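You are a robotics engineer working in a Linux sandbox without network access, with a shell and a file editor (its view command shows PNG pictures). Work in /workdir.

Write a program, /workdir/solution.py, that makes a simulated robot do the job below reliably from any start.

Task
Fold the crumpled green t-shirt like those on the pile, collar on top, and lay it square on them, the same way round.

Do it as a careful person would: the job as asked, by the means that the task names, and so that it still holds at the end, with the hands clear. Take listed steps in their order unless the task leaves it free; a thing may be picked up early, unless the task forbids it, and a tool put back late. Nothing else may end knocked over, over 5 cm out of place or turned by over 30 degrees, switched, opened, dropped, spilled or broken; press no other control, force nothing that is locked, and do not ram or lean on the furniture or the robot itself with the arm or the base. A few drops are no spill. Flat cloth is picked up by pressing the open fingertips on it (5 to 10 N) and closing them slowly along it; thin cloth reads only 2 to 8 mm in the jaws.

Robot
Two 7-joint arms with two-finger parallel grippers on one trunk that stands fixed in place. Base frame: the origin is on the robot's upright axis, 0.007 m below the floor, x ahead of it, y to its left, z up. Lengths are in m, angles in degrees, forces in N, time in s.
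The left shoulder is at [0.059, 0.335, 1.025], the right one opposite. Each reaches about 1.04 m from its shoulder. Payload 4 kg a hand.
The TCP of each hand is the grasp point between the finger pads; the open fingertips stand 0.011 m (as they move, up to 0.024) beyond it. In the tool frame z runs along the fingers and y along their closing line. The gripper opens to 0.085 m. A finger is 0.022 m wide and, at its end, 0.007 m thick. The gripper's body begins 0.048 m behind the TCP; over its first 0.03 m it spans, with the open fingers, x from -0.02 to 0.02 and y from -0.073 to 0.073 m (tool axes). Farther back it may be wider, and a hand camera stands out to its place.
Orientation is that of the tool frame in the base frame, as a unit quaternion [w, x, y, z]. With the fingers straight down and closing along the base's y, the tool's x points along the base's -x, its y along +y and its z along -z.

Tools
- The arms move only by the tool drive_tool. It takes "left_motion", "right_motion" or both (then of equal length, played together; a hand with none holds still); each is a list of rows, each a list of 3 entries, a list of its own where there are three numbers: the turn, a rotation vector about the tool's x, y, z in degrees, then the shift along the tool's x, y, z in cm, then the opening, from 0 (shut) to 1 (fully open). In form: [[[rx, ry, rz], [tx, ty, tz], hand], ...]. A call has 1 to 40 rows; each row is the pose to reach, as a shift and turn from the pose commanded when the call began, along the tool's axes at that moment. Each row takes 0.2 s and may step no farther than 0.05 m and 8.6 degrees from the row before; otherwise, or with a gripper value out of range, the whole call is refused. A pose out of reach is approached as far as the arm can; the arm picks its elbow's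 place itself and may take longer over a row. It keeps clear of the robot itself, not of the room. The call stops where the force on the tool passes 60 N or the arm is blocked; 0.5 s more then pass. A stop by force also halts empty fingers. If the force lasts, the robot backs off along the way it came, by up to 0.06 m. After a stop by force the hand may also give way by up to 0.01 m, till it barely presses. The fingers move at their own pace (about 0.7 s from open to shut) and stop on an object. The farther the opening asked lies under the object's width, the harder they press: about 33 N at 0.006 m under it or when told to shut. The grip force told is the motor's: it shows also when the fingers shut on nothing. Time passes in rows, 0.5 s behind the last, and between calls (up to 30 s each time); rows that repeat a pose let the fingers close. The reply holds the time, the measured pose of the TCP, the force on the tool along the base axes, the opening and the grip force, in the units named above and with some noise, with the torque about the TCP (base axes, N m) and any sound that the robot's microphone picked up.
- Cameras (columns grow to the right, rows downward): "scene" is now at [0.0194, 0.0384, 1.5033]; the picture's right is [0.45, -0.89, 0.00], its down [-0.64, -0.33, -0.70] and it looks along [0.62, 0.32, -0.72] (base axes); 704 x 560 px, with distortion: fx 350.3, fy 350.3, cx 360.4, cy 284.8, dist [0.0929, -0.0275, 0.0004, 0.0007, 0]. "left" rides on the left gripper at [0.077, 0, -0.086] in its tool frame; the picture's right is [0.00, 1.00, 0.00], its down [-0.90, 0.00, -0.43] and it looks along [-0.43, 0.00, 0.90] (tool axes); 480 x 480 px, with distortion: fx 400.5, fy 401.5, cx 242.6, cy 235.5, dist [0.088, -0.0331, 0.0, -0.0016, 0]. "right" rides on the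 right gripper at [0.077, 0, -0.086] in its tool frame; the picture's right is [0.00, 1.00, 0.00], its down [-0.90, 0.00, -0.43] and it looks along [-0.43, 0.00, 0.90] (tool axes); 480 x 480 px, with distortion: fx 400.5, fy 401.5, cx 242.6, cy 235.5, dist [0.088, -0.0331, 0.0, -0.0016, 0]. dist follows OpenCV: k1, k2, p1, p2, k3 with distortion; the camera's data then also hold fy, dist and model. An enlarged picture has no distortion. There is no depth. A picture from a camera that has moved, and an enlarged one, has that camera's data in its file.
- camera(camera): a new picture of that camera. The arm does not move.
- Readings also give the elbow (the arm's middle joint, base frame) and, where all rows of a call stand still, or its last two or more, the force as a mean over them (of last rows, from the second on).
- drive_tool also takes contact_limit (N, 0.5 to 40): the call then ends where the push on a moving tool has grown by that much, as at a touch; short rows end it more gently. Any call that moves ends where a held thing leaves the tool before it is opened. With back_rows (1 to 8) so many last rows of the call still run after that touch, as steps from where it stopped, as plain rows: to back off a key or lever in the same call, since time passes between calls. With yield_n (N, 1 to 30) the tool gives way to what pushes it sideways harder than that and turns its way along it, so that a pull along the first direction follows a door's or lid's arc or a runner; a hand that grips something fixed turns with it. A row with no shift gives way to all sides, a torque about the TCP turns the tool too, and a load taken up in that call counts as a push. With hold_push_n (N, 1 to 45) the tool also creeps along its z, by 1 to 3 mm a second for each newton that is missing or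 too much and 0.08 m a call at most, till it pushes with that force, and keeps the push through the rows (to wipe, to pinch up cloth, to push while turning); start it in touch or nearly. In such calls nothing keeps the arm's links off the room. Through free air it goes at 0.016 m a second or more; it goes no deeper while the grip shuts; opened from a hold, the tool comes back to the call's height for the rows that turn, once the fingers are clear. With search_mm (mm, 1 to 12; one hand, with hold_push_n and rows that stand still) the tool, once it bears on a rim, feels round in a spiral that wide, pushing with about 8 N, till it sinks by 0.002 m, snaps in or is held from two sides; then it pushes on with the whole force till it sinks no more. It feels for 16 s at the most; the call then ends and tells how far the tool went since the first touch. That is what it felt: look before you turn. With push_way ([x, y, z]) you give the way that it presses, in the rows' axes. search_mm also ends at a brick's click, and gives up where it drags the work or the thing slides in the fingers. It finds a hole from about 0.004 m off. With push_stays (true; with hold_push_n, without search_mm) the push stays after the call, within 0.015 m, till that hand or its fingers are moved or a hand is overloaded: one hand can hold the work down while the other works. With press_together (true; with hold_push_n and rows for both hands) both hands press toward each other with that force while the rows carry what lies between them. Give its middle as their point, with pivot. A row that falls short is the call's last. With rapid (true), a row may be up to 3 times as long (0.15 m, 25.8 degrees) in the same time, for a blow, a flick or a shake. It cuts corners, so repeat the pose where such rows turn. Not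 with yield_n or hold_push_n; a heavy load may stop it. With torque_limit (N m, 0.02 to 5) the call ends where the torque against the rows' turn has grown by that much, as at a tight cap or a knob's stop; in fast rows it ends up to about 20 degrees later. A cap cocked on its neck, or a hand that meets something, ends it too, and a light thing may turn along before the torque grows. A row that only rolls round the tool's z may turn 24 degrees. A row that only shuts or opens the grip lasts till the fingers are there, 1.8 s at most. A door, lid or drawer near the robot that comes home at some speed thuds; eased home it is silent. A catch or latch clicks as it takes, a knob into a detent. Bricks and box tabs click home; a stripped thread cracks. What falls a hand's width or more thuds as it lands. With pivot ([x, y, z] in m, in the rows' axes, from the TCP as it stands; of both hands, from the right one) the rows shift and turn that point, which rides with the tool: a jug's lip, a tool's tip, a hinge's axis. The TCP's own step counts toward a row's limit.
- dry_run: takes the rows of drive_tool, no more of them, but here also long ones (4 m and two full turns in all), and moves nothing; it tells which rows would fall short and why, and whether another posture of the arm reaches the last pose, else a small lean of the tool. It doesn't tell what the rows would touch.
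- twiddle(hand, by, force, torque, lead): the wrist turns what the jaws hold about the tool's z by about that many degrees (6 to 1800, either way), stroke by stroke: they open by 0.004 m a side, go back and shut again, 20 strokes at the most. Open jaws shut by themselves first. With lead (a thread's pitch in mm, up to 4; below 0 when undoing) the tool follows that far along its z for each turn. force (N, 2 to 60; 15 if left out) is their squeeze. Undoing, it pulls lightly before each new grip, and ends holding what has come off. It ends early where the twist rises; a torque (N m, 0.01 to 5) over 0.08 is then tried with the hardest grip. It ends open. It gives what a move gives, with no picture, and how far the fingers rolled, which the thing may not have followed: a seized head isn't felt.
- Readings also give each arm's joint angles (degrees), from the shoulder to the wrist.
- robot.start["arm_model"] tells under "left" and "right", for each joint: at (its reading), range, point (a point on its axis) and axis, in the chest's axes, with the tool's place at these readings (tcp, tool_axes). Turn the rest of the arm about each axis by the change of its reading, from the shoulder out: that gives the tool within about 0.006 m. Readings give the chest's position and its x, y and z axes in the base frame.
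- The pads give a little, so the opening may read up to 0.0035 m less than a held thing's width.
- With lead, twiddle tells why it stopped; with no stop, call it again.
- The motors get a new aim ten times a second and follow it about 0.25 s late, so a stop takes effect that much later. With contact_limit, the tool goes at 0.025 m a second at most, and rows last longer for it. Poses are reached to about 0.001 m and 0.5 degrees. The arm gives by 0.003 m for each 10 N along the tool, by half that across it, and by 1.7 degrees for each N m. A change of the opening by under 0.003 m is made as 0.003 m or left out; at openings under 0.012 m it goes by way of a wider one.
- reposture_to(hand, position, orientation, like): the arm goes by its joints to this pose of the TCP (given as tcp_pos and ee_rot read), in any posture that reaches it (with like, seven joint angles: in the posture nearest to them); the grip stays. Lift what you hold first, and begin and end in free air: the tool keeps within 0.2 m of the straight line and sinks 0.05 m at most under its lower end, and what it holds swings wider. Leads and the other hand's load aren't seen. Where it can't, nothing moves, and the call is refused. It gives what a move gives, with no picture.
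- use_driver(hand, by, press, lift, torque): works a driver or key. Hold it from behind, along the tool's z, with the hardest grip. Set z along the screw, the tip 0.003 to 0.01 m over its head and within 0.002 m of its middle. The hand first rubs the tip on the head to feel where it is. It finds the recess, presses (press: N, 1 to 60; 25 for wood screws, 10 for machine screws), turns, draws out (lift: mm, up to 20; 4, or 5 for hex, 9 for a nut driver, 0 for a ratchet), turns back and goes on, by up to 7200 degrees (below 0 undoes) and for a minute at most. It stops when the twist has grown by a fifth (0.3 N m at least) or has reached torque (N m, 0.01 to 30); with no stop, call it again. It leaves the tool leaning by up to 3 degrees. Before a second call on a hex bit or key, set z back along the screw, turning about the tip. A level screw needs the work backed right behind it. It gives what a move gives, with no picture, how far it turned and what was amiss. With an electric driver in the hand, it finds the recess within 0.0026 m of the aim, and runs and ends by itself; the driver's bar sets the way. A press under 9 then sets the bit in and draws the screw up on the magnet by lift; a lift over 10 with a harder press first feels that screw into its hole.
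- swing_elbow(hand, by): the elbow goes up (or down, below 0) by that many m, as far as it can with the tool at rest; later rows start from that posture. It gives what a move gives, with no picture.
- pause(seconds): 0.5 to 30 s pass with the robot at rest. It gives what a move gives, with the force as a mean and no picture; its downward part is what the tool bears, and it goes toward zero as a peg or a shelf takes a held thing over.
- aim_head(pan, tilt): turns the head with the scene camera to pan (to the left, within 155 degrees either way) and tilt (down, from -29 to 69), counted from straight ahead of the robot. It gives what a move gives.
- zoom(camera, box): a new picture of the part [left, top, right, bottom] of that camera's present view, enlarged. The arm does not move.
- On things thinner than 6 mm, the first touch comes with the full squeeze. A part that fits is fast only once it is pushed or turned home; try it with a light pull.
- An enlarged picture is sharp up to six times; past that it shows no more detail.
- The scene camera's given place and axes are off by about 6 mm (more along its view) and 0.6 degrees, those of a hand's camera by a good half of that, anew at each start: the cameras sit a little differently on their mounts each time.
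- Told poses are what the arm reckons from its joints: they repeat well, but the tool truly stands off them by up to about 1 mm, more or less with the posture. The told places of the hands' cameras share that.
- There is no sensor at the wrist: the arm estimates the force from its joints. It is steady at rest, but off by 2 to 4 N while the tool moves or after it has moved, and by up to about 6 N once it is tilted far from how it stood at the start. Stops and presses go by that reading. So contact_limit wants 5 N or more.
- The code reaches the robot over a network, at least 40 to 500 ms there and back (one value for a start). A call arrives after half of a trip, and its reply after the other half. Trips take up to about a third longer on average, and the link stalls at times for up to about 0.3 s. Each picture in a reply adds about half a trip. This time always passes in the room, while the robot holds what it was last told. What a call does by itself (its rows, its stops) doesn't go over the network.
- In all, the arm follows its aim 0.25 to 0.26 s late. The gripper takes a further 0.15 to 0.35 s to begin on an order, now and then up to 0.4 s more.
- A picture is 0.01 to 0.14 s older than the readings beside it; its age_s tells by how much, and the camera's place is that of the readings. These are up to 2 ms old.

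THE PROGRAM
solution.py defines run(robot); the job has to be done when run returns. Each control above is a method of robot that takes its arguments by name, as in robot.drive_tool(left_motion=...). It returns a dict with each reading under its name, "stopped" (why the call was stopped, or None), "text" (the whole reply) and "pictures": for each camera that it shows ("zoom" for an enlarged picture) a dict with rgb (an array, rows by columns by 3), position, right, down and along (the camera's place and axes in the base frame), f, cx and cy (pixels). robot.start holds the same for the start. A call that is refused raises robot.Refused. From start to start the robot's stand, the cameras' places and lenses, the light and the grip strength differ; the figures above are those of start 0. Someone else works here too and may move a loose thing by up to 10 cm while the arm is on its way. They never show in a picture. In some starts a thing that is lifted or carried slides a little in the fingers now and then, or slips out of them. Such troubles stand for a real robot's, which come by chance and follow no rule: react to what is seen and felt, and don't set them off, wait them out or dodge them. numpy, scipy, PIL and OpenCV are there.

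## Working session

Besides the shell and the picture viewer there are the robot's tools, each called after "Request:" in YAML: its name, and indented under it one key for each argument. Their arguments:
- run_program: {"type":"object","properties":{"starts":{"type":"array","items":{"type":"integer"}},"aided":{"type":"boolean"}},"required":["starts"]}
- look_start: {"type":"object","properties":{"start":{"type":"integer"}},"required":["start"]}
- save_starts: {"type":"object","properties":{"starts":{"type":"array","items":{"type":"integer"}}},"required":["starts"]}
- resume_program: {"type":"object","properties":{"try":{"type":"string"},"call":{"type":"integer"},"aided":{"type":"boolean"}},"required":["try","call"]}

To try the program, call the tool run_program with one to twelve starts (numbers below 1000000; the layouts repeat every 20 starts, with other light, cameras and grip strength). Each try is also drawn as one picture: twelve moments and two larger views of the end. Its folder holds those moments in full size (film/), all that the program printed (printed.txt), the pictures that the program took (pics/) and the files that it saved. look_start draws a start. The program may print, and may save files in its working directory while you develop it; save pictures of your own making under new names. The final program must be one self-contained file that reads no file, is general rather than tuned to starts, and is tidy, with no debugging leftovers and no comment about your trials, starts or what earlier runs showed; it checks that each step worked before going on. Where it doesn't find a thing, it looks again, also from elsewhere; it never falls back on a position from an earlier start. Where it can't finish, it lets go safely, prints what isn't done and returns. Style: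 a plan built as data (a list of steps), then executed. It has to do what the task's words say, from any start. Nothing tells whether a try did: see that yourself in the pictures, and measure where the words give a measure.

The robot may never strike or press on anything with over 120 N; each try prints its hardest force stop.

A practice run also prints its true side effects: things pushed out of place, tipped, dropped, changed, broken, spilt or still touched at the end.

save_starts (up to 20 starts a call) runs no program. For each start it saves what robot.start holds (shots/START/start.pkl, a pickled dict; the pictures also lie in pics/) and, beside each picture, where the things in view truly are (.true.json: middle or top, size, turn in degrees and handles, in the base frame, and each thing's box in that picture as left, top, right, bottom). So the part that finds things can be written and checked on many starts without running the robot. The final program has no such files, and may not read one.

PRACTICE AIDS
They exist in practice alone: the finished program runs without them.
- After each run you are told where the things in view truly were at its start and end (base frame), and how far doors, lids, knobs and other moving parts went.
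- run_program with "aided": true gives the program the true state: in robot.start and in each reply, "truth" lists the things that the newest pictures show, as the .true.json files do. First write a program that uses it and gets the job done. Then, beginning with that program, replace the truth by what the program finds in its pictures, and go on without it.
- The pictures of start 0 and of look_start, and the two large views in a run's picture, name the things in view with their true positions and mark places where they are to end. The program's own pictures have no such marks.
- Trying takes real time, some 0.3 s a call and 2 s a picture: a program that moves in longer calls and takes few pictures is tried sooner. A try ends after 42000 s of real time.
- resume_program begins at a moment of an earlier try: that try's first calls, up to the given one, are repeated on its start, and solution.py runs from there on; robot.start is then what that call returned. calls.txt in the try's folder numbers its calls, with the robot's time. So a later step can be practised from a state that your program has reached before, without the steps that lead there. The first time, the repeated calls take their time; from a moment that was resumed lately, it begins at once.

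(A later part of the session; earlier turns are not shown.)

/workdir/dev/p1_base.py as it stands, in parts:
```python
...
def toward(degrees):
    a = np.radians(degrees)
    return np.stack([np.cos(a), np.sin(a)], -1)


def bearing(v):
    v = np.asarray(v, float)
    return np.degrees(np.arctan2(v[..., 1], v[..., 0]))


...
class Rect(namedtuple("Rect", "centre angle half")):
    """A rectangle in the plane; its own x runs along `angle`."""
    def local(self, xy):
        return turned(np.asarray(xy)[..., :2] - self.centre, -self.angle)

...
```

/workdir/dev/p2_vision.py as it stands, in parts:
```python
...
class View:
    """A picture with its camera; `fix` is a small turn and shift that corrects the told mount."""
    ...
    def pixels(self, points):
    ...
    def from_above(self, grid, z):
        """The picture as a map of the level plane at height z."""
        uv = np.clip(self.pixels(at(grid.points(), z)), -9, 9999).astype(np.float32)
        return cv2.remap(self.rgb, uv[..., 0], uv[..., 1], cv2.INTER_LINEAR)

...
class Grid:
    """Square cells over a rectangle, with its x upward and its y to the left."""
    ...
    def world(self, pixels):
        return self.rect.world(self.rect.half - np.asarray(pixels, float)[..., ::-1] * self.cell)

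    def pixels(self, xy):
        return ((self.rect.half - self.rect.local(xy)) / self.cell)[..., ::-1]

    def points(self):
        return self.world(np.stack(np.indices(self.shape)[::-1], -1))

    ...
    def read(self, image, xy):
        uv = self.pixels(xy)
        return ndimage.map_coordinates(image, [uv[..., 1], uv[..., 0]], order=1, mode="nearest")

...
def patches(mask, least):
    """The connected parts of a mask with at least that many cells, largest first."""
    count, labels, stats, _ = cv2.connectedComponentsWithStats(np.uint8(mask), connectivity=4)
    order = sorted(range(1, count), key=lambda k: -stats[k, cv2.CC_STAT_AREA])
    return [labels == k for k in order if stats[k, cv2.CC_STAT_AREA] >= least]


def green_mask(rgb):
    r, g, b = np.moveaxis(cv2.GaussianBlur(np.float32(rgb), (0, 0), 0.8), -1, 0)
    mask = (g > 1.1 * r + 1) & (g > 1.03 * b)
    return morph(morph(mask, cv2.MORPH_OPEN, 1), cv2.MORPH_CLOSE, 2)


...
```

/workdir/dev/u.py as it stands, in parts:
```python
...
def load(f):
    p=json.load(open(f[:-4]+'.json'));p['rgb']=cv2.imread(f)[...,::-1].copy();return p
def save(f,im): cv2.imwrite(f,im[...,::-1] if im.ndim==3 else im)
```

```bash
cd /workdir/dev; cat p3_arms.py p4_cell.py
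```

```text
# ---------------------------------------------------------------- arms

ARM_AXIS = {"left": np.array([0.06, 0.33]), "right": np.array([0.06, -0.33])}
SHOULDER_Z = 1.025
UPPER_ARM, FOREARM, WRIST_TO_TIP = 0.4208, 0.3143, 0.3335
TIP_BEYOND_TCP = 0.024
FULL_GAP = 0.085
WRIST_NEAR, WRIST_FAR, WRIST_BEND = 0.29, 0.718, 108.0

# tip: the end of the shut fingers. heading: where the camera's side points. lean: the way and
# the angle by which the fingers point off the vertical. gap: the opening in m.
Pose = namedtuple("Pose", "tip heading lean gap")


def finger_axis(lean):
    angle = np.radians(norm(lean))
    return at(unit(lean) * np.sin(angle)[..., None], -np.cos(angle))


def tool_turn(pose):
    return (Rotation.from_rotvec([pose.lean[1], -pose.lean[0], 0.0], degrees=True)
            * Rotation.from_euler("xz", [180.0, pose.heading], degrees=True))


def azimuth(hand, xy):
    """The direction of the arm's plane when its hand is over xy."""
    return bearing(np.asarray(xy)[..., :2] - ARM_AXIS[hand])


def arm_shape(hand, tip, lean):
    """Elbow and wrist with the elbow up, the wrist's distance from the shoulder and its bend."""
    axis = finger_axis(lean)
    wrist = tip - WRIST_TO_TIP * axis
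    shoulder = at(ARM_AXIS[hand], SHOULDER_Z)
    out = wrist - shoulder
    span = norm(out)
    rise = np.arccos(np.clip((UPPER_ARM ** 2 + span ** 2 - FOREARM ** 2) / (2 * UPPER_ARM * span), -1, 1))
    slope = np.arctan2(out[..., 2], norm(out[..., :2])) + rise
    elbow = shoulder + UPPER_ARM * at(unit(out[..., :2]) * np.cos(slope)[..., None], np.sin(slope))
    bend = np.degrees(np.arccos(np.clip(np.sum(unit(wrist - elbow) * axis, -1), -1, 1)))
    return elbow, wrist, span, bend


def strain(hand, tip, lean, far=WRIST_FAR):
    """By how many m a pose lies outside what the arm does with ease."""
    _, _, span, bend = arm_shape(hand, tip, lean)
    return (np.maximum(span - far, 0) + np.maximum(WRIST_NEAR - span, 0)
            + 0.004 * np.maximum(bend - WRIST_BEND, 0))


def within_reach(hand, pose, far=WRIST_FAR):
    """The pose with the least added lean that lets the arm reach it."""
    if strain(hand, pose.tip, pose.lean, far) == 0:
        return pose
    extra = np.arange(-60.0, 105.0, 0.5)
    leans = pose.lean + extra[:, None] * toward(azimuth(hand, pose.tip))
    return pose._replace(lean=leans[np.argmin(strain(hand, pose.tip, leans, far) + 3e-4 * np.abs(extra))])


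def lean_needed(hand, xy, z):
    """The outward lean that reaching over xy at height z takes; 200 where it is out of reach."""
    radii, leans = np.arange(0.0, 1.2, 0.01), np.arange(0.0, 100.0, 2.0)
    tips = at(ARM_AXIS[hand] + radii[:, None, None] * toward(0.0), z)
    fine = strain(hand, tips, leans[:, None] * toward(0.0)) == 0
    least = np.where(fine.any(1) & (radii > 0.27), leans[fine.argmax(1)], 200.0)
    return np.interp(norm(np.asarray(xy)[..., :2] - ARM_AXIS[hand]), radii, least)


# Balls (x, y, z from the tip in the tool's axes, and radius) that cover gripper, cameras and wrist.
HAND_BALLS = np.array([[0, 0, -0.015, 0.02], [0, 0, -0.05, 0.03], [0, 0.025, -0.09, 0.035],
                       [0, -0.025, -0.09, 0.035], [0, 0, -0.14, 0.045], [0.077, 0, -0.115, 0.025],
                       [-0.05, 0, -0.13, 0.03], [0.055, 0.02, -0.185, 0.035], [0.055, -0.02, -0.185, 0.035],
                       [0, 0, -0.2, 0.042], [0, 0, -0.26, 0.045], [0, 0, -0.33, 0.06]])


def body_balls(hand, pose):
    elbow, wrist, _, _ = arm_shape(hand, pose.tip, pose.lean)
    links = np.vstack([np.linspace(at(ARM_AXIS[hand], SHOULDER_Z), elbow, 6), np.linspace(elbow, wrist, 6)])
    return (np.vstack([pose.tip + tool_turn(pose).apply(HAND_BALLS[:, :3]), links]),
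            np.r_[HAND_BALLS[:, 3], np.full(len(links), 0.065)])


def clearance(poses):
    """The free space between the two arms."""
    (a, ra), (b, rb) = (body_balls(hand, poses[hand]) for hand in HANDS)
    return float(np.min(norm(a[:, None] - b) - ra[:, None] - rb))


def between(hand, start, end, share, swing):
    """A pose on the way from one to another: straight, or swung round the arm's upright axis."""
    tip = start.tip + share * (end.tip - start.tip)
    if swing:
        a, b = start.tip[:2] - ARM_AXIS[hand], end.tip[:2] - ARM_AXIS[hand]
        angle, radius = bearing(a) + share * (bearing(b) - bearing(a)), norm(a) + share * (norm(b) - norm(a))
        tip = at(ARM_AXIS[hand] + radius * toward(angle), tip[2])
    first, last = (azimuth(hand, p.tip) + wrap(p.heading - azimuth(hand, p.tip)) for p in (start, end))
    lean = sum(weight * turned(p.lean, azimuth(hand, tip) - azimuth(hand, p.tip))
               for weight, p in ((1 - share, start), (share, end)))
    return Pose(tip, first + share * (last - first), lean, end.gap)


def shifted(pose, by, **changes):
    return pose._replace(tip=pose.tip + by, **changes)


class Arms:
    """Moves the hands through poses given in the base frame."""

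    def __init__(self, robot):
        self.robot = robot
        self.state = robot.start
        self.pose = {hand: self.measured(hand, FULL_GAP) for hand in HANDS}

    def call(self, control, **arguments):
        reply = getattr(self.robot, control)(**arguments)
        if "left_tcp_pos" in reply:
            self.state = reply
        return reply

    def tool(self, hand):
        w, x, y, z = self.state[hand + "_ee_rot"]
        return np.array(self.state[hand + "_tcp_pos"], float), Rotation.from_quat([x, y, z, w])

    def measured(self, hand, gap):
        tcp, turn = self.tool(hand)
        axis = turn.apply(UP)
        lean = unit(axis[:2]) * np.degrees(np.arccos(np.clip(-axis[2], -1, 1)))
        upright = Rotation.from_rotvec([lean[1], -lean[0], 0.0], degrees=True).inv() * turn
        return Pose(tcp + TIP_BEYOND_TCP * axis, float(bearing(upright.apply([1.0, 0, 0]))), lean, gap)

    def width(self, hand):
        return self.state[hand + "_width"]

    def force(self, hand):
        return np.array(self.state[hand + "_wrist_force"], float)

    def rows(self, legs, speed, swing, far):
        """Poses 0.2 s apart along legs, each leg a dict of the poses that it ends in."""
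        hands = [hand for hand in HANDS if any(hand in leg for leg in legs)]
        now, rows = {hand: self.pose[hand] for hand in hands}, []
        for leg in legs:
            goal = {hand: leg.get(hand, now[hand]) for hand in hands}
            pace = leg.get("speed", speed)

            def on_way(share):
                return {hand: within_reach(hand, between(hand, now[hand], goal[hand], share, swing), far)
                        for hand in hands}

            shares = np.linspace(0, 1, 13)
            marks = [on_way(share) for share in shares]
            effort = np.zeros(len(shares) - 1) + 1e-6
            for hand in hands:
                turns = Rotation.concatenate([tool_turn(mark[hand]) for mark in marks])
                angles = np.degrees((turns[:-1].inv() * turns[1:]).magnitude())
                steps = norm(np.diff([mark[hand].tip for mark in marks], axis=0))
                effort = np.maximum.reduce([effort, steps / (0.2 * pace), angles / max(6.5, 28 * pace)])
            run = np.r_[0, np.cumsum(effort)]
            count = max(int(np.ceil(run[-1])), leg.get("rows", 1))
            rows += [on_way(share) for share in np.interp(np.linspace(0, run[-1], count + 1)[1:], run, shares)]
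            now = goal
        return rows

    def least_clearance(self, rows):
        return min(clearance({**self.pose, **row}) for row in rows[::-2])

    def move(self, *legs, speed=0.22, swing=False, far=WRIST_FAR, **options):
        """Runs the legs; tells whether a touch that was asked for ended them."""
        rows = self.rows(legs, speed, swing, far)
        if self.least_clearance(rows) < min(0.005, clearance(self.pose) - 0.005):
            raise Setback("the arms would be in each other's way")
        for first in range(0, len(rows), 40):
            part, motions, rapid = rows[first:first + 40], {}, False
            for hand in part[0]:
                poses = [self.pose[hand]] + [row[hand] for row in part]
                turns = Rotation.concatenate([tool_turn(pose) for pose in poses])
                places = [pose.tip for pose in poses] - TIP_BEYOND_TCP * turns.apply(UP)
                tcp, turn = places[0], turns[0]
                rapid |= bool(norm(np.diff(places, axis=0)).max() > 0.0495
                              or np.degrees((turns[:-1].inv() * turns[1:]).magnitude()).max() > 8.4)
                motions[hand + "_motion"] = [
                    [spin.tolist(), shift.tolist(), float(row[hand].gap / FULL_GAP)] for spin, shift, row in
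                    zip((turn.inv() * turns[1:]).as_rotvec(degrees=True), 100 * turn.inv().apply(places[1:] - tcp), part)]
            stopped = self.call("drive_tool", **motions, **options, **({"rapid": True} if rapid else {}))["stopped"]
            for hand, pose in part[-1].items():
                reached = self.measured(hand, pose.gap)
                astray = np.degrees((tool_turn(pose).inv() * tool_turn(reached)).magnitude())
                short = (norm(reached.tip - pose.tip) > 0.012 or astray > 4) and norm(self.force(hand)) < 8
                self.pose[hand] = reached if stopped or short else pose
            if stopped and "contact_limit" not in options:
                raise Setback("a move was stopped: " + stopped)
            if stopped:
                return True
        return False

    def park_pose(self, hand):
        tip = at(ARM_AXIS[hand] + 0.4 * toward(62.0 * SIDE[hand]), 1.03)
        return Pose(tip, float(azimuth(hand, tip)), np.zeros(2), 0.05)

    def straighten(self, hand):
        """Parks an arm with the elbow up and the wrist in the middle of its range."""
        pose = self.park_pose(hand)
        x, y, z, w = (float(v) for v in tool_turn(pose).as_quat())
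        self.call("reposture_to", hand=hand, position=(pose.tip + TIP_BEYOND_TCP * UP).tolist(),
                  orientation=[w, x, y, z], like=[-SIDE[hand] * pose.heading, 13, 0, 90, 0, 77, 0])
        self.pose[hand] = self.measured(hand, self.pose[hand].gap)


# ---------------------------------------------------------------- the workplace and basic skills

FREE, CARRY, GENTLE = 0.5, 0.22, 0.1
USUAL_TABLE_HEIGHT = 0.75
PINCH_GAP = 0.045

Sight = namedtuple("Sight", "view grid image mask outline")


def tip_shortening(gap):
    """How much less far open fingers reach than shut ones."""
    return 0.0572 * (1 - np.sqrt(1 - (max(gap / 2 - 0.005, 0) / 0.0572) ** 2))


def corner_drop(pose):
    """How far the lowest corner of leaning fingers lies under the middle of their end."""
    return 0.011 * np.sin(np.radians(norm(pose.lean)))


class Bench:
    """The table with the pile on it, and what the hands can do there."""

    def __init__(self, robot):
        self.arms = Arms(robot)
        self.fix = np.zeros(6)
        self.sightings = []
        self.z = USUAL_TABLE_HEIGHT
        self.wide = self.table = self.pile = self.pile_top = None

    # -- looking

    def zoom(self, points, margin=6):
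        uv = View(self.wide, self.fix).pixels(points)
        size = self.wide["rgb"].shape[1::-1]
        box = np.r_[np.maximum(uv.min(0) - margin, 0), np.minimum(uv.max(0) + margin, size)]
        return self.arms.call("zoom", camera="scene", box=[int(v) for v in box])["pictures"]["zoom"]

    def pile_shadow(self, view):
        """The part of the table that the pile hides."""
        rim = self.pile._replace(half=self.pile.half + 0.012).corners()
        return cv2.convexHull(np.float32(np.vstack([rim, view.relevel(rim, self.pile_top, self.z)])))[:, 0]

    def look(self, around=None):
        """The shirt on the table, seen closely where it is expected and else on the whole table."""
        whole = self.table._replace(half=self.table.half + 0.03)
        areas = [whole]
        if around is not None:
            spots = self.table.local(around)
            low, high = spots.min(0) - 0.06, spots.max(0) + 0.06
            areas.insert(0, Rect(self.table.world((low + high) / 2), self.table.angle, (high - low) / 2))
        for area in areas:
            view, grid = View(self.zoom(at(area.corners(), self.z)), self.fix), Grid(area, 0.0015)
            image = view.from_above(grid, self.z + 0.004)
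            found = patches(green_mask(image) & ~grid.filled(self.pile_shadow(view)), 0.01 / grid.cell ** 2)
            if found and (area is whole or found[0][2:-2, 2:-2].sum() == found[0].sum()):
                return Sight(view, grid, image, found[0], grid.outline(found[0]))
        raise Setback("the shirt is not to be seen on the table")

    # -- getting to know the place

    def green_things(self):
        self.wide = self.arms.call("camera", camera="scene")["pictures"]["scene"]
        grid = Grid(Rect(np.array([0.7, 0.0]), 0.0, np.array([0.6, 1.1])), 0.004)
        image = View(self.wide).from_above(grid, self.z + 0.02)
        masks = patches(ndimage.binary_fill_holes(green_mask(image)), 0.015 / grid.cell ** 2)[:2]
        loops = [grid.outline(mask) for mask in masks]
        return sorted(loops, key=lambda loop: signed_area(loop) / np.prod(bounding_rect(loop).half))

    def survey(self):
        """Finds heap, pile and table, feels their heights and trues the camera on the fingertips."""
        for hand in HANDS:
            self.arms.straighten(hand)
        for pan in (None, 0, 35, -35):
            if pan is not None:
                self.arms.call("aim_head", pan=pan, tilt=45)
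            things = self.green_things()
            if len(things) == 2:
                break
        else:
            raise GiveUp("the crumpled shirt and the pile were not both found")
        heap, pile = (loop.mean(0) for loop in things)
        self.table = find_table(View(self.wide), self.z, heap)
        spots = Grid(self.table, 0.02).points().reshape(-1, 2)
        spots = spots[(self.table.depth(spots) > 0.07) & (cKDTree(np.vstack(things)).query(spots)[0] > 0.09)]
        poses = {}
        for hand in HANDS:
            wish = heap + (0.1 + 0.25 * SIDE[hand] * np.sign((heap - pile)[1])) * unit(heap - pile)
            cost = lean_needed(hand, spots, self.z) + 60 * norm(spots - wish) + 30 * norm(spots)
            poses[hand] = self.easy_pose(hand, spots[np.argmin(cost)], self.z + 0.04, gap=0.0)
        self.arms.move({hand: shifted(pose, 0.12 * UP) for hand, pose in poses.items()}, poses, speed=FREE, swing=True)
        self.z = float(np.mean([self.feel_height(hand) for hand in HANDS]))
        hand = min(HANDS, key=lambda h: norm(pile - ARM_AXIS[h]))
        self.park(OTHER[hand])
        spot = View(self.wide).relevel(pile, USUAL_TABLE_HEIGHT, self.z) + 0.03 * unit(ARM_AXIS[hand] - pile)
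        self.go({hand: self.easy_pose(hand, spot, self.z + 0.09, gap=0.0)})
        self.pile_top = self.feel_height(hand)
        self.park()
        if not self.sightings:
            raise GiveUp("the fingertips could not be seen to true the camera")
        self.fix = camera_fix(self.sightings)
        self.table = find_table(View(self.wide, self.fix), self.z, heap)
        self.find_pile(pile)

    def feel_height(self, hand):
        arms = self.arms
        if not arms.move({hand: shifted(arms.pose[hand], -0.16 * UP)}, speed=0.025, contact_limit=6):
            raise GiveUp("no surface was felt under the fingers")
        touch = arms.pose[hand]
        arms.move({hand: shifted(touch, 0.02 * UP)}, {"rows": 2})
        now = arms.measured(hand, 0.0)
        picture = self.zoom(now.tip[None], 45)
        pixel = find_fingertip(View(picture), now.tip, tool_turn(now))
        if pixel is not None:
            self.sightings.append((picture, now.tip, pixel))
        return touch.tip[2] - corner_drop(touch)

    def find_pile(self, near):
        grid = Grid(Rect(near, self.table.angle, np.array([0.26, 0.26])), 0.0015)
        view = View(self.zoom(at(near + 0.26 * toward(np.arange(0.0, 360, 30)), self.pile_top)), self.fix)
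        found = patches(green_mask(view.from_above(grid, self.pile_top)), 0.02 / grid.cell ** 2)
        if not found:
            raise GiveUp("the pile is not to be seen")
        mask = min(found, key=lambda m: norm(grid.points()[m].mean(0) - near))
        self.pile = fit_stack(view, grid, mask, self.z, self.pile_top)

    # -- moving

    def easy_pose(self, hand, xy, z, gap=PINCH_GAP):
        return within_reach(hand, Pose(at(xy, z), float(azimuth(hand, xy)), np.zeros(2), gap))

    def raised(self, pose, height=0.13):
        return shifted(pose, max(self.z + height - pose.tip[2], 0.0) * UP)

    def go(self, poses):
        """Takes empty hands to poses, over everything on the table."""
        self.arms.move({hand: self.raised(self.arms.pose[hand]) for hand in poses},
                       {hand: self.raised(pose) for hand, pose in poses.items()},
                       {**poses, "speed": CARRY}, speed=FREE, swing=True)

    def park(self, *hands):
        away = {hand: self.arms.park_pose(hand) for hand in hands or HANDS}
        away = {hand: pose for hand, pose in away.items() if norm(pose.tip - self.arms.pose[hand].tip) > 0.03}
        if away:
            self.go(away)

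    def room(self, xy):
        """How far points lie from the table's edge and from the pile."""
        return np.minimum(self.table.depth(xy), -self.pile.depth(xy))

    # -- handling cloth

    def pinch(self, poses):
        """Presses the open fingertips on the cloth and shuts them along it."""
        arms = self.arms
        level = {hand: shifted(pose, corner_drop(pose) * UP) for hand, pose in poses.items()}
        self.go({hand: shifted(pose, 0.015 * UP) for hand, pose in level.items()})
        if VAR["push"]:
            arms.move({hand: shifted(pose, 0.002 * UP) for hand, pose in level.items()}, speed=0.04)
            arms.move({"rows": 2, **{hand: arms.pose[hand] for hand in poses}}, {hand: arms.pose[hand]._replace(gap=0.0) for hand in poses}, hold_push_n=7)
            for hand in poses:
                arms.pose[hand] = arms.measured(hand, 0.0)
        else:
            arms.move({hand: shifted(pose, (VAR["dz"] - tip_shortening(pose.gap)) * UP) for hand, pose in level.items()}, speed=0.04)
            arms.move(*[{hand: shifted(arms.pose[hand], 0.001 * k * UP, gap=pose.gap * share) for hand, pose in level.items()}
                        for k, share in ((-1, 0.75), (0, 0.5), (1, 0.25), (2, 0.0), (3, 0.0))])

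    def let_go(self, *hands):
        arms = self.arms
        opened = {hand: shifted(arms.pose[hand], 0.005 * UP, gap=0.04) for hand in hands}
        arms.move({**opened, "rows": 5}, {hand: shifted(pose, 0.05 * UP) for hand, pose in opened.items()}, speed=GENTLE)
```

```bash
cd /workdir/dev; cat dbg.py e4.py fake.py u.py mont.py; ls ../runs/007_start1
```

```text
# ---- development logging
import time as _time, json as _json, pickle as _pickle, traceback as _tb
np.set_printoptions(precision=3, suppress=True, linewidth=220)
_logf = open("log.txt", "w")
def LOG(*a):
    print(*a, file=_logf, flush=True)
_call = Arms.call
_N = [0]; TRUTH = {}
def _logged(self, control, **k):
    t = _time.time(); c = self.state["clock"]
    r = _call(self, control, **k); _N[0] += 1
    hs = [h for h in HANDS if h + "_motion" in k or k.get("hand") == h]
    n = len(k[hs[0] + "_motion"]) if control == "drive_tool" else 0
    opt = {a: b for a, b in k.items() if not a.endswith("_motion")} if control == "drive_tool" else ""
    LOG("#%d t=%.0f %s rows %d real %.0f sim %.1f %s %s" % (_N[0], self.state["clock"], control, n, _time.time() - t, self.state["clock"] - c, opt or "", (r.get("stopped") or "")[:70]))
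    for h in hs:
        m = self.measured(h, 0)
        LOG("     ", h[0], m.tip, "hd %.0f ln %.0f" % (m.heading, norm(m.lean)), "w %.4f" % r[h + "_width"], "F", r[h + "_wrist_force"], "g", r[h + "_gripper_force"], "j", [round(j) for j in r[h + "_joint angles"]])
    for line in r.get("text", "").split("\n"):
        if line and not line.startswith(("clock", "left", "right", "chest", "head", "stopped", "pictures", "taken")) and "of its own" not in line: LOG("      >", line[:200])
    for x in r.get("truth") or []:
        if x["name"] == "green t-shirt" and control in ("zoom", "camera"):
            TRUTH["shirt"] = x; LOG("      truth", x["own_corners"], x["neck"], x["lies_open"], x["top_z"], {a: b for a, b in x.items() if a not in ("own_corners", "neck", "lies_open", "top_z", "name", "box", "centre", "corners")} or "")
    return r
Arms.call = _logged
def SAVE(name, im):
    cv2.imwrite("d%03d_%s.jpg" % (_N[0], name), np.ascontiguousarray(im[..., ::-1]), [cv2.IMWRITE_JPEG_QUALITY, 92])
def DUMP(name, obj):
    _pickle.dump(obj, open("k%03d_%s.pkl" % (_N[0], name), "wb"))

_move = Arms.move
def _moved(self, *legs, **k):
    r = _move(self, *legs, **k)
    e = {h[0]: np.round(1000 * (self.measured(h, 0).tip - self.pose[h].tip)) for h in HANDS}
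    if max(norm(v) for v in e.values()) > 3: LOG("      err mm", e)
    return r
Arms.move = _moved
import os as _os, re as _re
START = int((_re.findall(r"start(\d+)", _os.getcwd()) or [0])[-1])

VAR = {}
def lane(b):
    mids = Grid(b.table, 0.02).points().reshape(-1, 1, 2)
    d = 0.27 * toward(np.arange(30., 151, 5))
    ends = {h: mids + SIDE[h] * d for h in HANDS}
    cost = 0
    for h in HANDS:
        cost = cost + lean_needed(h, ends[h], b.z) + 0.4 * lean_needed(h, mids - 0.7 * SIDE[h] * d, b.z + 0.54) + 1000 * np.maximum(0.12 - b.room(ends[h]), 0) + 300 * np.maximum(0.42 - norm(ends[h] - ARM_AXIS[h]), 0)
    i = np.unravel_index(np.argmin(cost), cost.shape)
    return {h: ends[h][i] for h in HANDS}

def sharpest(loop, k=8):
    return np.sum((loop - (np.roll(loop, k, 0) + np.roll(loop, -k, 0)) / 2) * normals(loop, k), -1)

def inward(s, p, d):
    pts = s.grid.points()[s.mask]; c = pts[norm(pts - p) < 0.05].mean(0)
    return p + d * unit(c - p)

def drape1(b, h, ends):
    A = ends[OTHER[h]] + 0.08 * unit(ends[h] - ends[OTHER[h]])
    P = lambda xy, z: Pose(at(xy, b.z + z), float(azimuth(h, xy)), np.zeros(2), 0.)
    b.arms.move({h: shifted(b.arms.pose[h], 0.04 * UP), "speed": GENTLE}, {h: P(A, 0.55)}, {"rows": 2}, {h: P(A, 0.48)}, {h: P(ends[h], 0.04)})

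def spread(b, sep, length, side=None):
    arms = b.arms
    mids = Grid(b.table, 0.02).points().reshape(-1, 1, 1, 2)
    ang = np.arange(30., 151, 5)[:, None] + np.zeros(2); sg = np.array([1., -1.]) if side is None else np.array([side, side])
    d = toward(ang); n = toward(ang - 90 * sg)
    cost = 0.1 * np.abs(ang - 90)
    for h in HANDS:
        e = mids + SIDE[h] * d * sep / 2; w = mids + SIDE[h] * d * 0.2
        cost = cost + lean_needed(h, e, b.z) + 0.4 * lean_needed(h, e + n * length, b.z + length) + 300 * np.maximum(0.4 - norm(e - ARM_AXIS[h]), 0)
        cost = cost + 1000 * (np.maximum(0.07 - b.room(e), 0) + np.maximum(0.04 - b.room(w + n * length), 0) + np.maximum(0.04 - b.room(w + n * length / 2), 0))
    i, j, k = np.unravel_index(np.argmin(cost), cost.shape)
    m, d, n = mids[i, 0, 0], d[j, k], n[j, k]
    LOG("spread", b.table.local(m), ang[j, k], sg[k], cost.min())
    now = dict(arms.pose); turn = wrap(ang[j, k] - bearing(now["left"].tip - now["right"].tip))
    P = lambda off, z: {h: Pose(at(m + SIDE[h] * d * sep / 2 + n * off, b.z + z), now[h].heading + turn, np.zeros(2), 0.) for h in HANDS}
    arms.move({**{h: shifted(now[h], 0.04 * UP) for h in HANDS}, "speed": GENTLE}, P(length, length + 0.08))
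    SAVE("air", View(b.zoom(np.array([p.tip for p in P(length, length + .15).values()] + [p.tip for p in P(length, -.03).values()]), 30)).rgb)
    arms.move(P(length, length - 0.04), P(0.02, 0.03), P(0, 0.015), speed=0.18)
    b.let_go(*HANDS); b.park()
    s = b.look(np.array([m + a * d * .25 + n * c for a in (-1, 1) for c in (-.04, length)])); SAVE("spread", s.image); DUMP("spread", (s.view.picture, b.fix, tuple(s.grid.rect), b.z, TRUTH))
    return s

def run(robot):
    k = [0, 1, 2, 3, 5, 7, 10, 12, 13, 14, 15, 19].index(START)
    VAR.update(push=k % 3 == 0, dz=0.001 if k % 3 == 1 else 0.0025); LOG(VAR)
    b = Bench(robot); b.survey(); arms = b.arms
    LOG("survey", b.z, b.pile_top, b.pile, b.table, len(b.sightings))
    ends = lane(b); LOG("lane", [b.table.local(e) for e in ends.values()])
    s = b.look(); SAVE("heap", s.image)
    q = inward(s, s.outline[np.argmax(sharpest(s.outline) * (np.sum(normals(s.outline, 8) * -unit(s.outline), -1) > 0))], 0.015)
    h = min(HANDS, key=lambda h: norm(q - ARM_AXIS[h]))
    for i in range(2):
        b.pinch({h: b.easy_pose(h, q, b.z)})
        if i: b.let_go(OTHER[h]); b.park(OTHER[h])
        drape1(b, h, ends)
        s = b.look(np.array(list(ends.values())) + [[.07, .07], [-.07, -.07]]); SAVE("rope", s.image)
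        d = norm(s.outline - arms.pose[h].tip[:2]); LOG("rope length", d.max(), d.min())
        q = inward(s, s.outline[np.argmax(d)], 0.02); h = OTHER[h]
    b.pinch({h: b.easy_pose(h, q, b.z)})
    s = spread(b, norm(arms.pose["left"].tip - arms.pose["right"].tip) + 0.005, 0.3)
    for idx, sep, length in (((2, 3), 0.39, 0.32), ((0, 1), 0.235, 0.38)):
        t = TRUTH["shirt"]; qs = [np.array(t["own_corners"][i][:2]) for i in idx]
        qs = sorted([inward(s, q, 0.02) for q in qs], key=lambda q: -q[1])
        b.pinch({h: b.easy_pose(h, q, b.z) for h, q in zip(HANDS, qs)})
        s = spread(b, sep, length)
"""A kinematic stand-in for catching plain code errors offline: still pictures, no cloth."""
import numpy as np, pickle, glob, cv2, json, os, sys, runpy
from scipy.spatial.transform import Rotation as R
import u
class Fake:
    class Refused(Exception): pass
    def __init__(s, n):
        s.start = pickle.load(open(f'/workdir/shots/{n}/start.pkl', 'rb')); s.st = {k: v for k, v in s.start.items() if k != 'pictures'}; s.st['text'] = ''
        s.D = pickle.load(open(glob.glob(f'/workdir/runs/006_start{n}/k*cal.pkl')[0], 'rb'))
        s.truth = json.load(open(f'/workdir/shots/{n}/pics/000_scene.true.json'))['things']; s.z = s.truth[0]['neck'][2] - .003; s.k = 0; s.touch = 0
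    def rep(s, **k): return {**s.st, 'truth': s.truth, **k}
    def reposture_to(s, hand, position, orientation, like=None):
        s.st[hand + '_tcp_pos'] = position; s.st[hand + '_ee_rot'] = orientation; return s.rep()
    def camera(s, camera): return s.rep(pictures={'scene': s.D['wide']})
    def pause(s, seconds): return s.rep()
    def zoom(s, camera, box):
        if s.k < 3 and box[2] - box[0] < 95: s.k += 1; return s.rep(pictures={'zoom': s.D['tips'][s.k - 1][1]})
        return s.rep(pictures={'zoom': s.D['wide']})
    def drive_tool(s, rapid=False, contact_limit=None, **k):
        json.dumps(k); stop = None
        for h in ('left', 'right'):
            if h + '_motion' not in k: continue
            w, x, y, z = s.st[h + '_ee_rot']; R0 = R.from_quat([x, y, z, w]); p0 = np.array(s.st[h + '_tcp_pos']); pr, Rr = p0, R0
            assert 1 <= len(k[h + '_motion']) <= 40
            for r, t, g in k[h + '_motion']:
                p = p0 + R0.apply(t) / 100; Q = R0 * R.from_rotvec(r, degrees=True); f = 3 if rapid else 1
                if np.linalg.norm(p - pr) > .05 * f or np.degrees((Rr.inv() * Q).magnitude()) > 8.6 * f or not 0 <= g <= 1: raise s.Refused('row')
                pr, Rr = p, Q
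                if contact_limit and p[2] < s.z + .026 + (.04 if s.touch == 2 else 0): stop = 'touch'; s.touch += 1; break
            x, y, z, w = Q.as_quat(); s.st[h + '_ee_rot'] = [w, x, y, z]; s.st[h + '_tcp_pos'] = p.tolist(); s.st[h + '_width'] = max(g * .085, .004); n = len(k[h + '_motion'])
        s.st['clock'] += .2 * n + .7
        return s.rep(stopped=stop)
if __name__ == '__main__':
    for n in sys.argv[1:]:
        os.makedirs(f'/tmp/fake_start{n}', exist_ok=True); os.chdir(f'/tmp/fake_start{n}')
        g = {}; exec(compile(open('/workdir/solution.py').read(), '/workdir/solution.py', 'exec'), g)
        g['camera_fix'] = lambda s: np.zeros(6); g['find_fingertip'] = lambda *a: np.zeros(2)
        f = Fake(int(n))
        try: g['run'](f); print(n, 'ok', f.st['clock'])
        except (g['Setback'], g['GiveUp']) as e: print(n, repr(e), f.st['clock'])
import numpy as np, cv2, pickle, json
np.set_printoptions(precision=3,suppress=True,linewidth=200)
def project(p,P):
    P=np.asarray(P,float)-np.asarray(p['position'])
    z=P@np.asarray(p['along']);x=P@np.asarray(p['right'])/z;y=P@np.asarray(p['down'])/z
    d=p.get('dist')
    if d is not None:
        r=np.minimum(x*x+y*y,3.5);k=1+d[0]*r+d[1]*r*r+d[4]*r**3
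        x,y=x*k+2*d[2]*x*y+d[3]*(r+2*x*x),y*k+d[2]*(r+2*y*y)+2*d[3]*x*y
    uv=np.stack([p['f']*x+p['cx'],p.get('fy',p['f'])*y+p['cy']],-1)
    uv[z<=0]=-1
    return uv
def top(p,z,x0=0.1,x1=1.4,y0=-1.1,y1=1.1,res=0.003):
    X,Y=np.meshgrid(np.arange(x1,x0,-res),np.arange(y1,y0,-res),indexing='ij')
    uv=project(p,np.stack([X,Y,X*0+z],-1)).astype(np.float32)
    return cv2.remap(p['rgb'],uv[...,0],uv[...,1],cv2.INTER_LINEAR)
def load(f):
    p=json.load(open(f[:-4]+'.json'));p['rgb']=cv2.imread(f)[...,::-1].copy();return p
def save(f,im): cv2.imwrite(f,im[...,::-1] if im.ndim==3 else im)
import sys
from PIL import Image, ImageDraw
out,cols,h=sys.argv[1],int(sys.argv[2]),int(sys.argv[3])
ims=[]
for f in sys.argv[4:]:
    i=Image.open(f).convert('RGB'); i=i.resize((int(i.width*h/i.height),h),Image.LANCZOS); ImageDraw.Draw(i).text((3,3),f.split('/')[-1],fill=(255,255,0)); ims.append(i)
rows=[ims[i:i+cols] for i in range(0,len(ims),cols)]
W=max(sum(i.width for i in r) for r in rows)
o=Image.new('RGB',(W,h*len(rows)))
for k,r in enumerate(rows):
    x=0
    for i in r: o.paste(i,(x,k*h)); x+=i.width
o.save(out)
calls.txt
d018_heap.jpg
d024_rope.jpg
d032_rope.jpg
d037_air.jpg
d041_spread.jpg
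d046_air.jpg
d050_spread.jpg
d055_air.jpg
d059_spread.jpg
film
film.png
k041_spread.pkl
k050_spread.pkl
k059_spread.pkl
log.txt
pics
printed.txt
solution.py
```

```bash
cd /workdir; python dev/mont.py pics/m1.png 5 330 runs/007_start1/d*.jpg runs/007_start1/d018_heap.jpg runs/007_start5/d*.jpg
```

```text
(no output)
```

View /workdir/pics/m1.png

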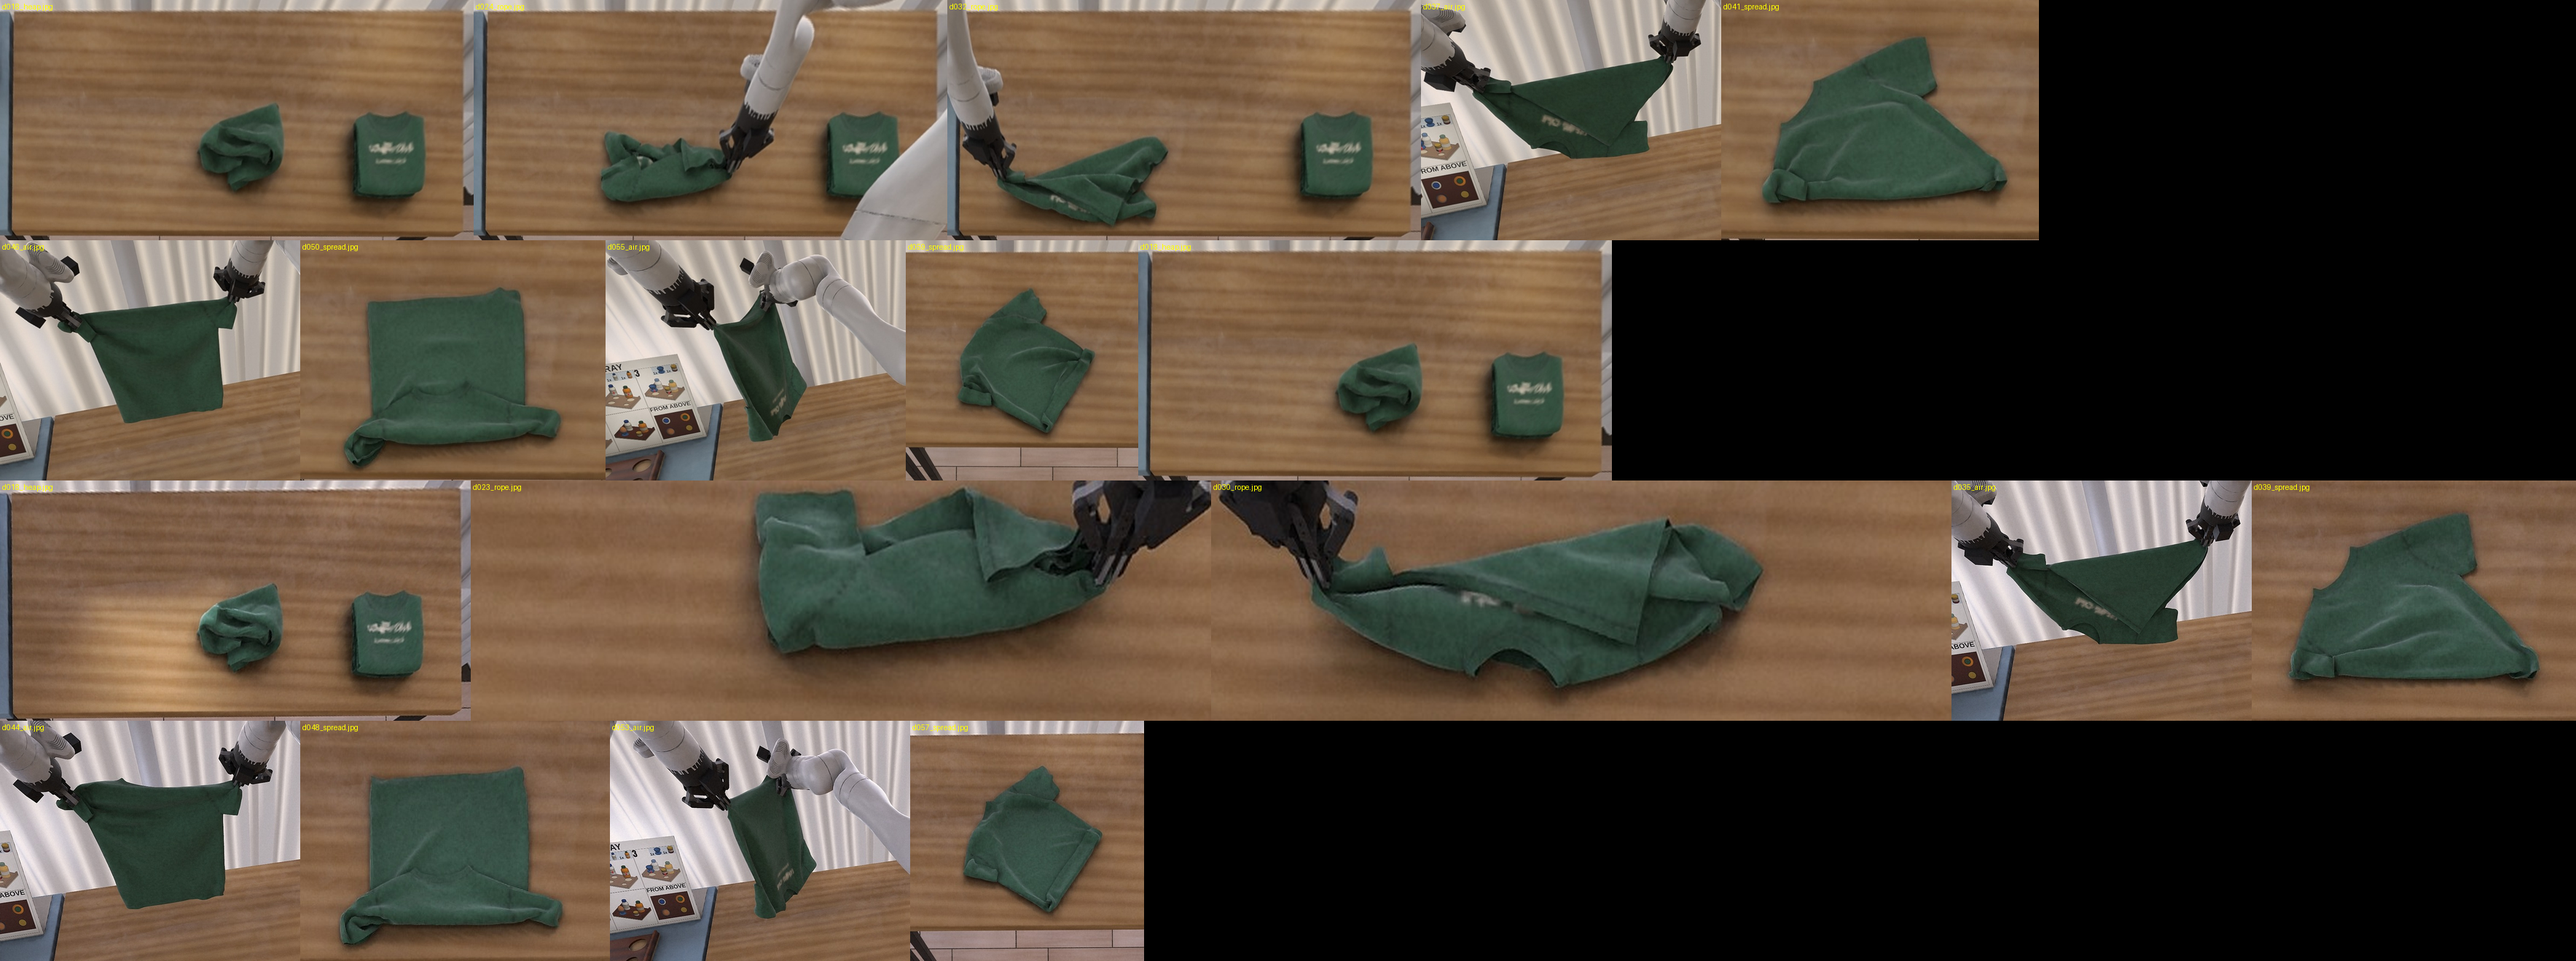

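```bash
cd /workdir; ls runs/007_start*/d*spread.jpg; cat > dev/mont.py <<'E'
import sys,re
from PIL import Image, ImageDraw
out,cols,h=sys.argv[1],int(sys.argv[2]),int(sys.argv[3])
ims=[]
for f in sys.argv[4:]:
    i=Image.open(f).convert('RGB'); i=i.resize((int(i.width*h/i.height),h),Image.LANCZOS)
    s=re.findall(r'start(\d+)',f)
    ImageDraw.Draw(i).text((3,3),(s[-1]+' ' if s else '')+f.split('/')[-1][:-4],fill=(255,255,0)); ims.append(i)
if cols>100:
    rows=[[]]
    for i in ims:
        if rows[-1] and sum(j.width for j in rows[-1])+i.width>cols: rows.append([])
        rows[-1].append(i)
else: rows=[ims[i:i+cols] for i in range(0,len(ims),cols)]
W=max(sum(i.width for i in r) for r in rows)
o=Image.new('RGB',(W,h*len(rows)))
for k,r in enumerate(rows):
    x=0
    for i in r: o.paste(i,(x,k*h)); x+=i.width
o.save(out); print(o.size)
E
python dev/mont.py pics/m1.png 1900 330 runs/007_start{2,7,10,13,14,15,19}/d*spread.jpg
```

```text
runs/007_start1/d041_spread.jpg
runs/007_start1/d050_spread.jpg
runs/007_start1/d059_spread.jpg
runs/007_start10/d041_spread.jpg
runs/007_start13/d039_spread.jpg
runs/007_start14/d039_spread.jpg
runs/007_start14/d048_spread.jpg
runs/007_start15/d039_spread.jpg
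runs/007_start15/d048_spread.jpg
runs/007_start15/d057_spread.jpg
runs/007_start19/d039_spread.jpg
runs/007_start19/d048_spread.jpg
runs/007_start19/d057_spread.jpg
runs/007_start2/d041_spread.jpg
runs/007_start2/d050_spread.jpg
runs/007_start5/d039_spread.jpg
runs/007_start5/d048_spread.jpg
runs/007_start5/d057_spread.jpg
runs/007_start7/d039_spread.jpg
(1738, 1320)
```

View /workdir/pics/m1.png

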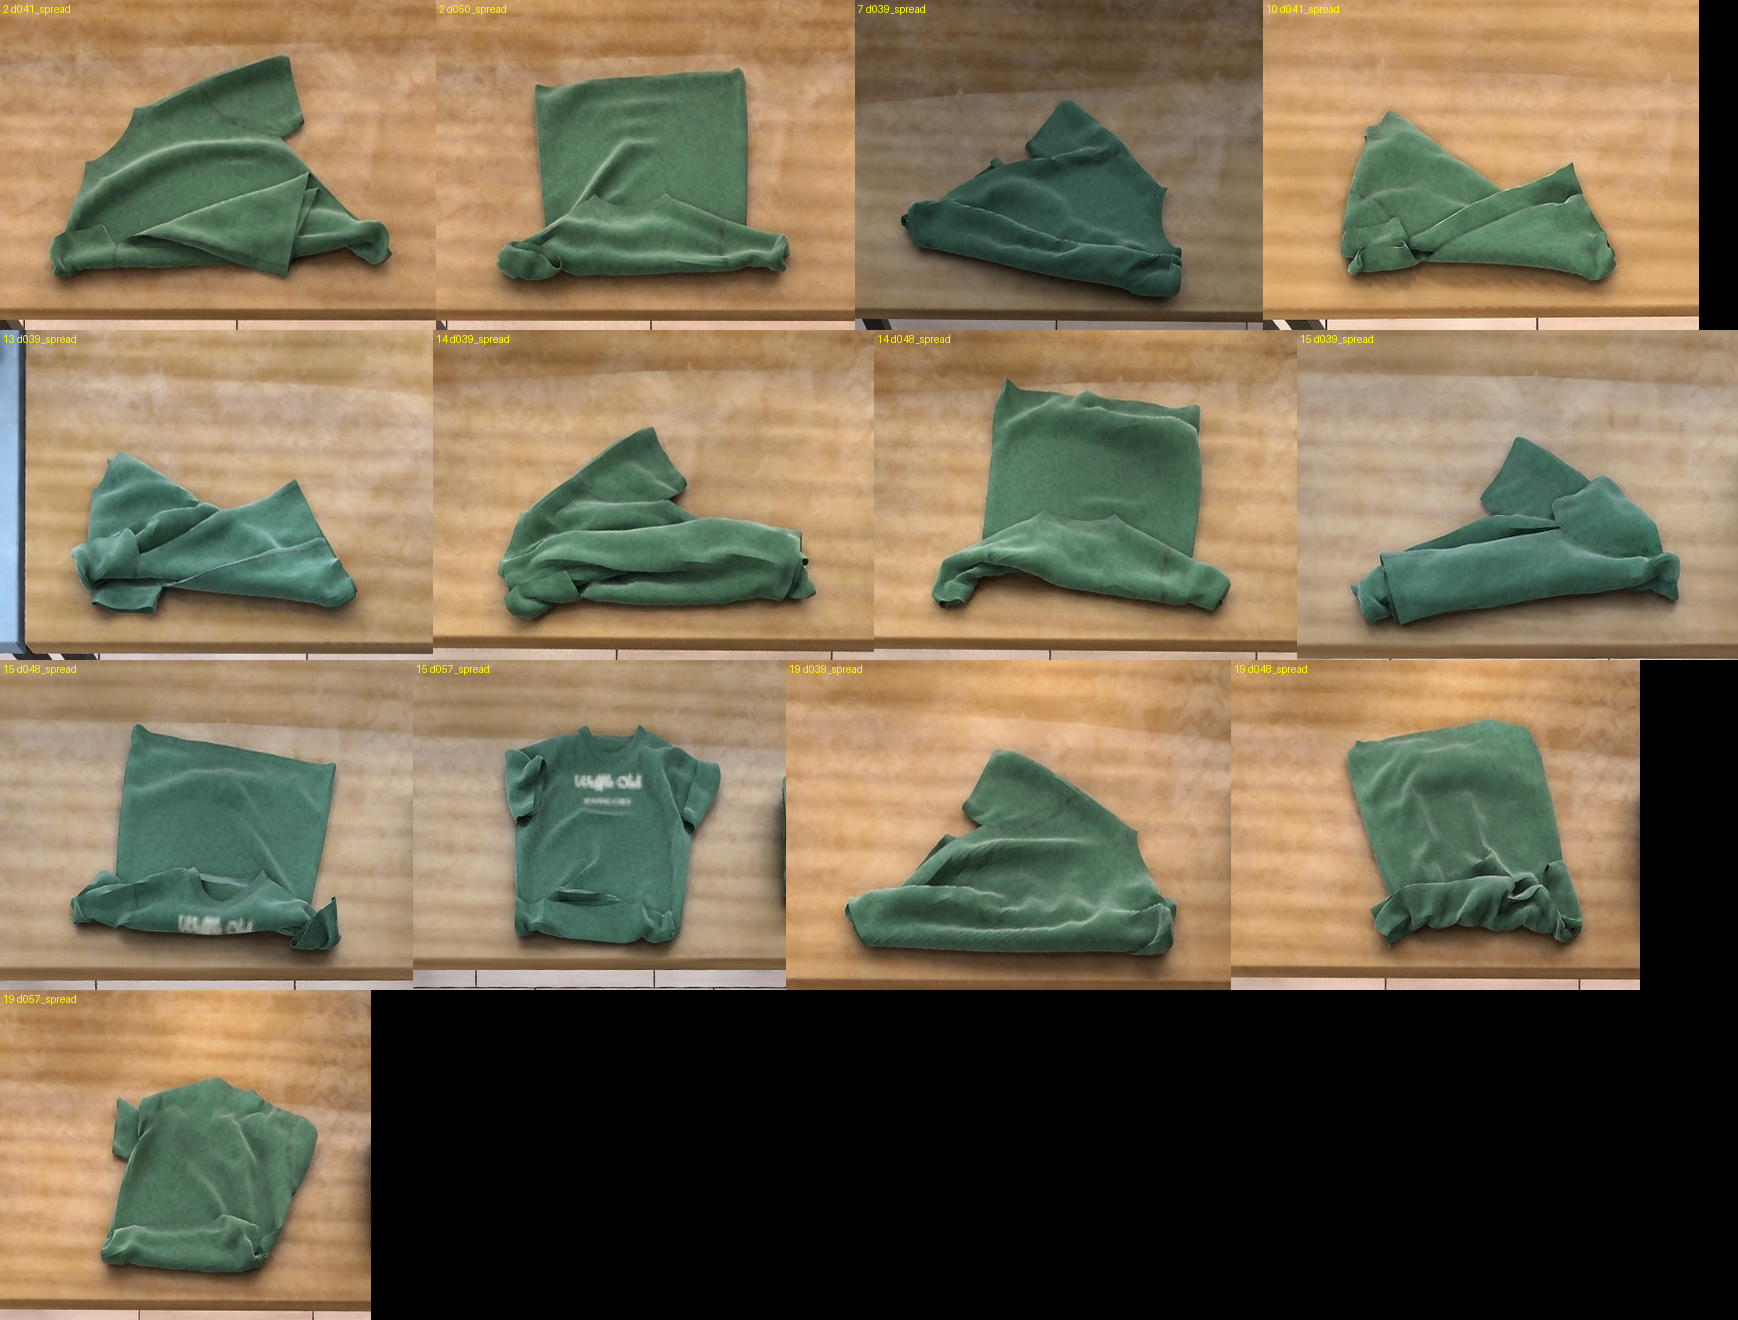

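```bash
cd /workdir/dev; cat > L.py <<'E'
import pickle,glob,sys,re,os
_src=''.join(open('/workdir/dev/'+f).read() for f in sorted(os.listdir('/workdir/dev')) if re.match(r'p\d.*\.py$',f))
exec(compile(_src,'parts','exec'))
np.set_printoptions(precision=3,suppress=True,linewidth=200)
def save(f,im): cv2.imwrite(f,np.ascontiguousarray(im[...,::-1]) if im.ndim==3 else im)
def tile(ims,cols):
    h=max(i.shape[0] for i in ims); w=max(i.shape[1] for i in ims)
    o=np.zeros((h*((len(ims)+cols-1)//cols),w*cols,3),np.uint8)
    for k,i in enumerate(ims): o[k//cols*h:k//cols*h+i.shape[0],k%cols*w:k%cols*w+i.shape[1]]=i
    return o
E
cat > t4.py <<'E'
from L import *
ims=[]
for f in ['5/k039','2/k041','2/k050','15/k057','5/k057','19/k057']:
    pic,fix,rect,z,T=pickle.load(open('../runs/007_start'+f+'_spread.pkl','rb'))
    t=T['shirt']; oc=np.array(t['own_corners']); neck=np.array(t['neck'])
    v=View(pic,fix); g=Grid(Rect(*rect),0.0015); m=patches(green_mask(v.from_above(g,z+.004)),1000)[0]
    c=g.points()[m].mean(0)
    ang=bearing(oc[2]-oc[3])+90
    if np.dot(toward(ang),(neck-oc[:2].mean(0))[:2])<0: ang+=180
    g=Grid(Rect(c,ang,np.array([.27,.29])),0.0009); im=v.from_above(g,z+.004)
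    im=np.clip(im*1.3,0,255).astype(np.uint8)
    for a in np.arange(-.25,.26,.05):
        for b in np.arange(-.25,.26,.05):
            cv2.circle(im,tuple(np.int32(g.pixels(g.rect.world([a,b])))),2 if abs(a)+abs(b)>1e-6 else 4,(255,255,255),-1)
    for p in list(oc)+[neck]: cv2.circle(im,tuple(np.int32(g.pixels(p))),4,(255,0,0),-1)
    print(f,g.rect.local(np.vstack([oc,neck])).round(3).tolist())
    ims.append(im)
print(t)
save('../pics/m1.png',tile(ims,3))
E
python t4.py
```

```text
5/k039 [[-0.248, -0.099], [-0.008, -0.06], [0.076, 0.234], [0.076, -0.197], [0.146, 0.054]]
2/k041 [[-0.249, -0.125], [-0.165, -0.003], [0.073, 0.244], [0.073, -0.194], [0.142, 0.057]]
2/k050 [[-0.157, 0.156], [-0.146, -0.157], [0.108, -0.214], [0.108, 0.214], [0.038, -0.022]]
15/k057 [[-0.133, 0.146], [-0.149, -0.115], [0.114, -0.169], [0.114, 0.116], [0.172, -0.004]]
5/k057 [[-0.128, -0.138], [-0.154, 0.13], [0.114, 0.172], [0.114, -0.214], [0.172, 0.027]]
19/k057 [[-0.11, -0.102], [-0.153, 0.129], [0.081, 0.178], [0.081, -0.129], [0.168, -0.014]]
{'name': 'green t-shirt', 'centre': [0.746, 0.022, 0.756], 'corners': [[0.595, 0.194, 0.768], [0.62, -0.091, 0.765], [0.856, -0.156, 0.764], [0.884, 0.194, 0.753]], 'top_z': 0.781, 'own_corners': [[0.636, -0.051, 0.755], [0.636, 0.184, 0.756], [0.875, 0.189, 0.749], [0.818, -0.113, 0.749]], 'lies_open': 0.65, 'neck': [0.925, -0.016, 0.751]}
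```

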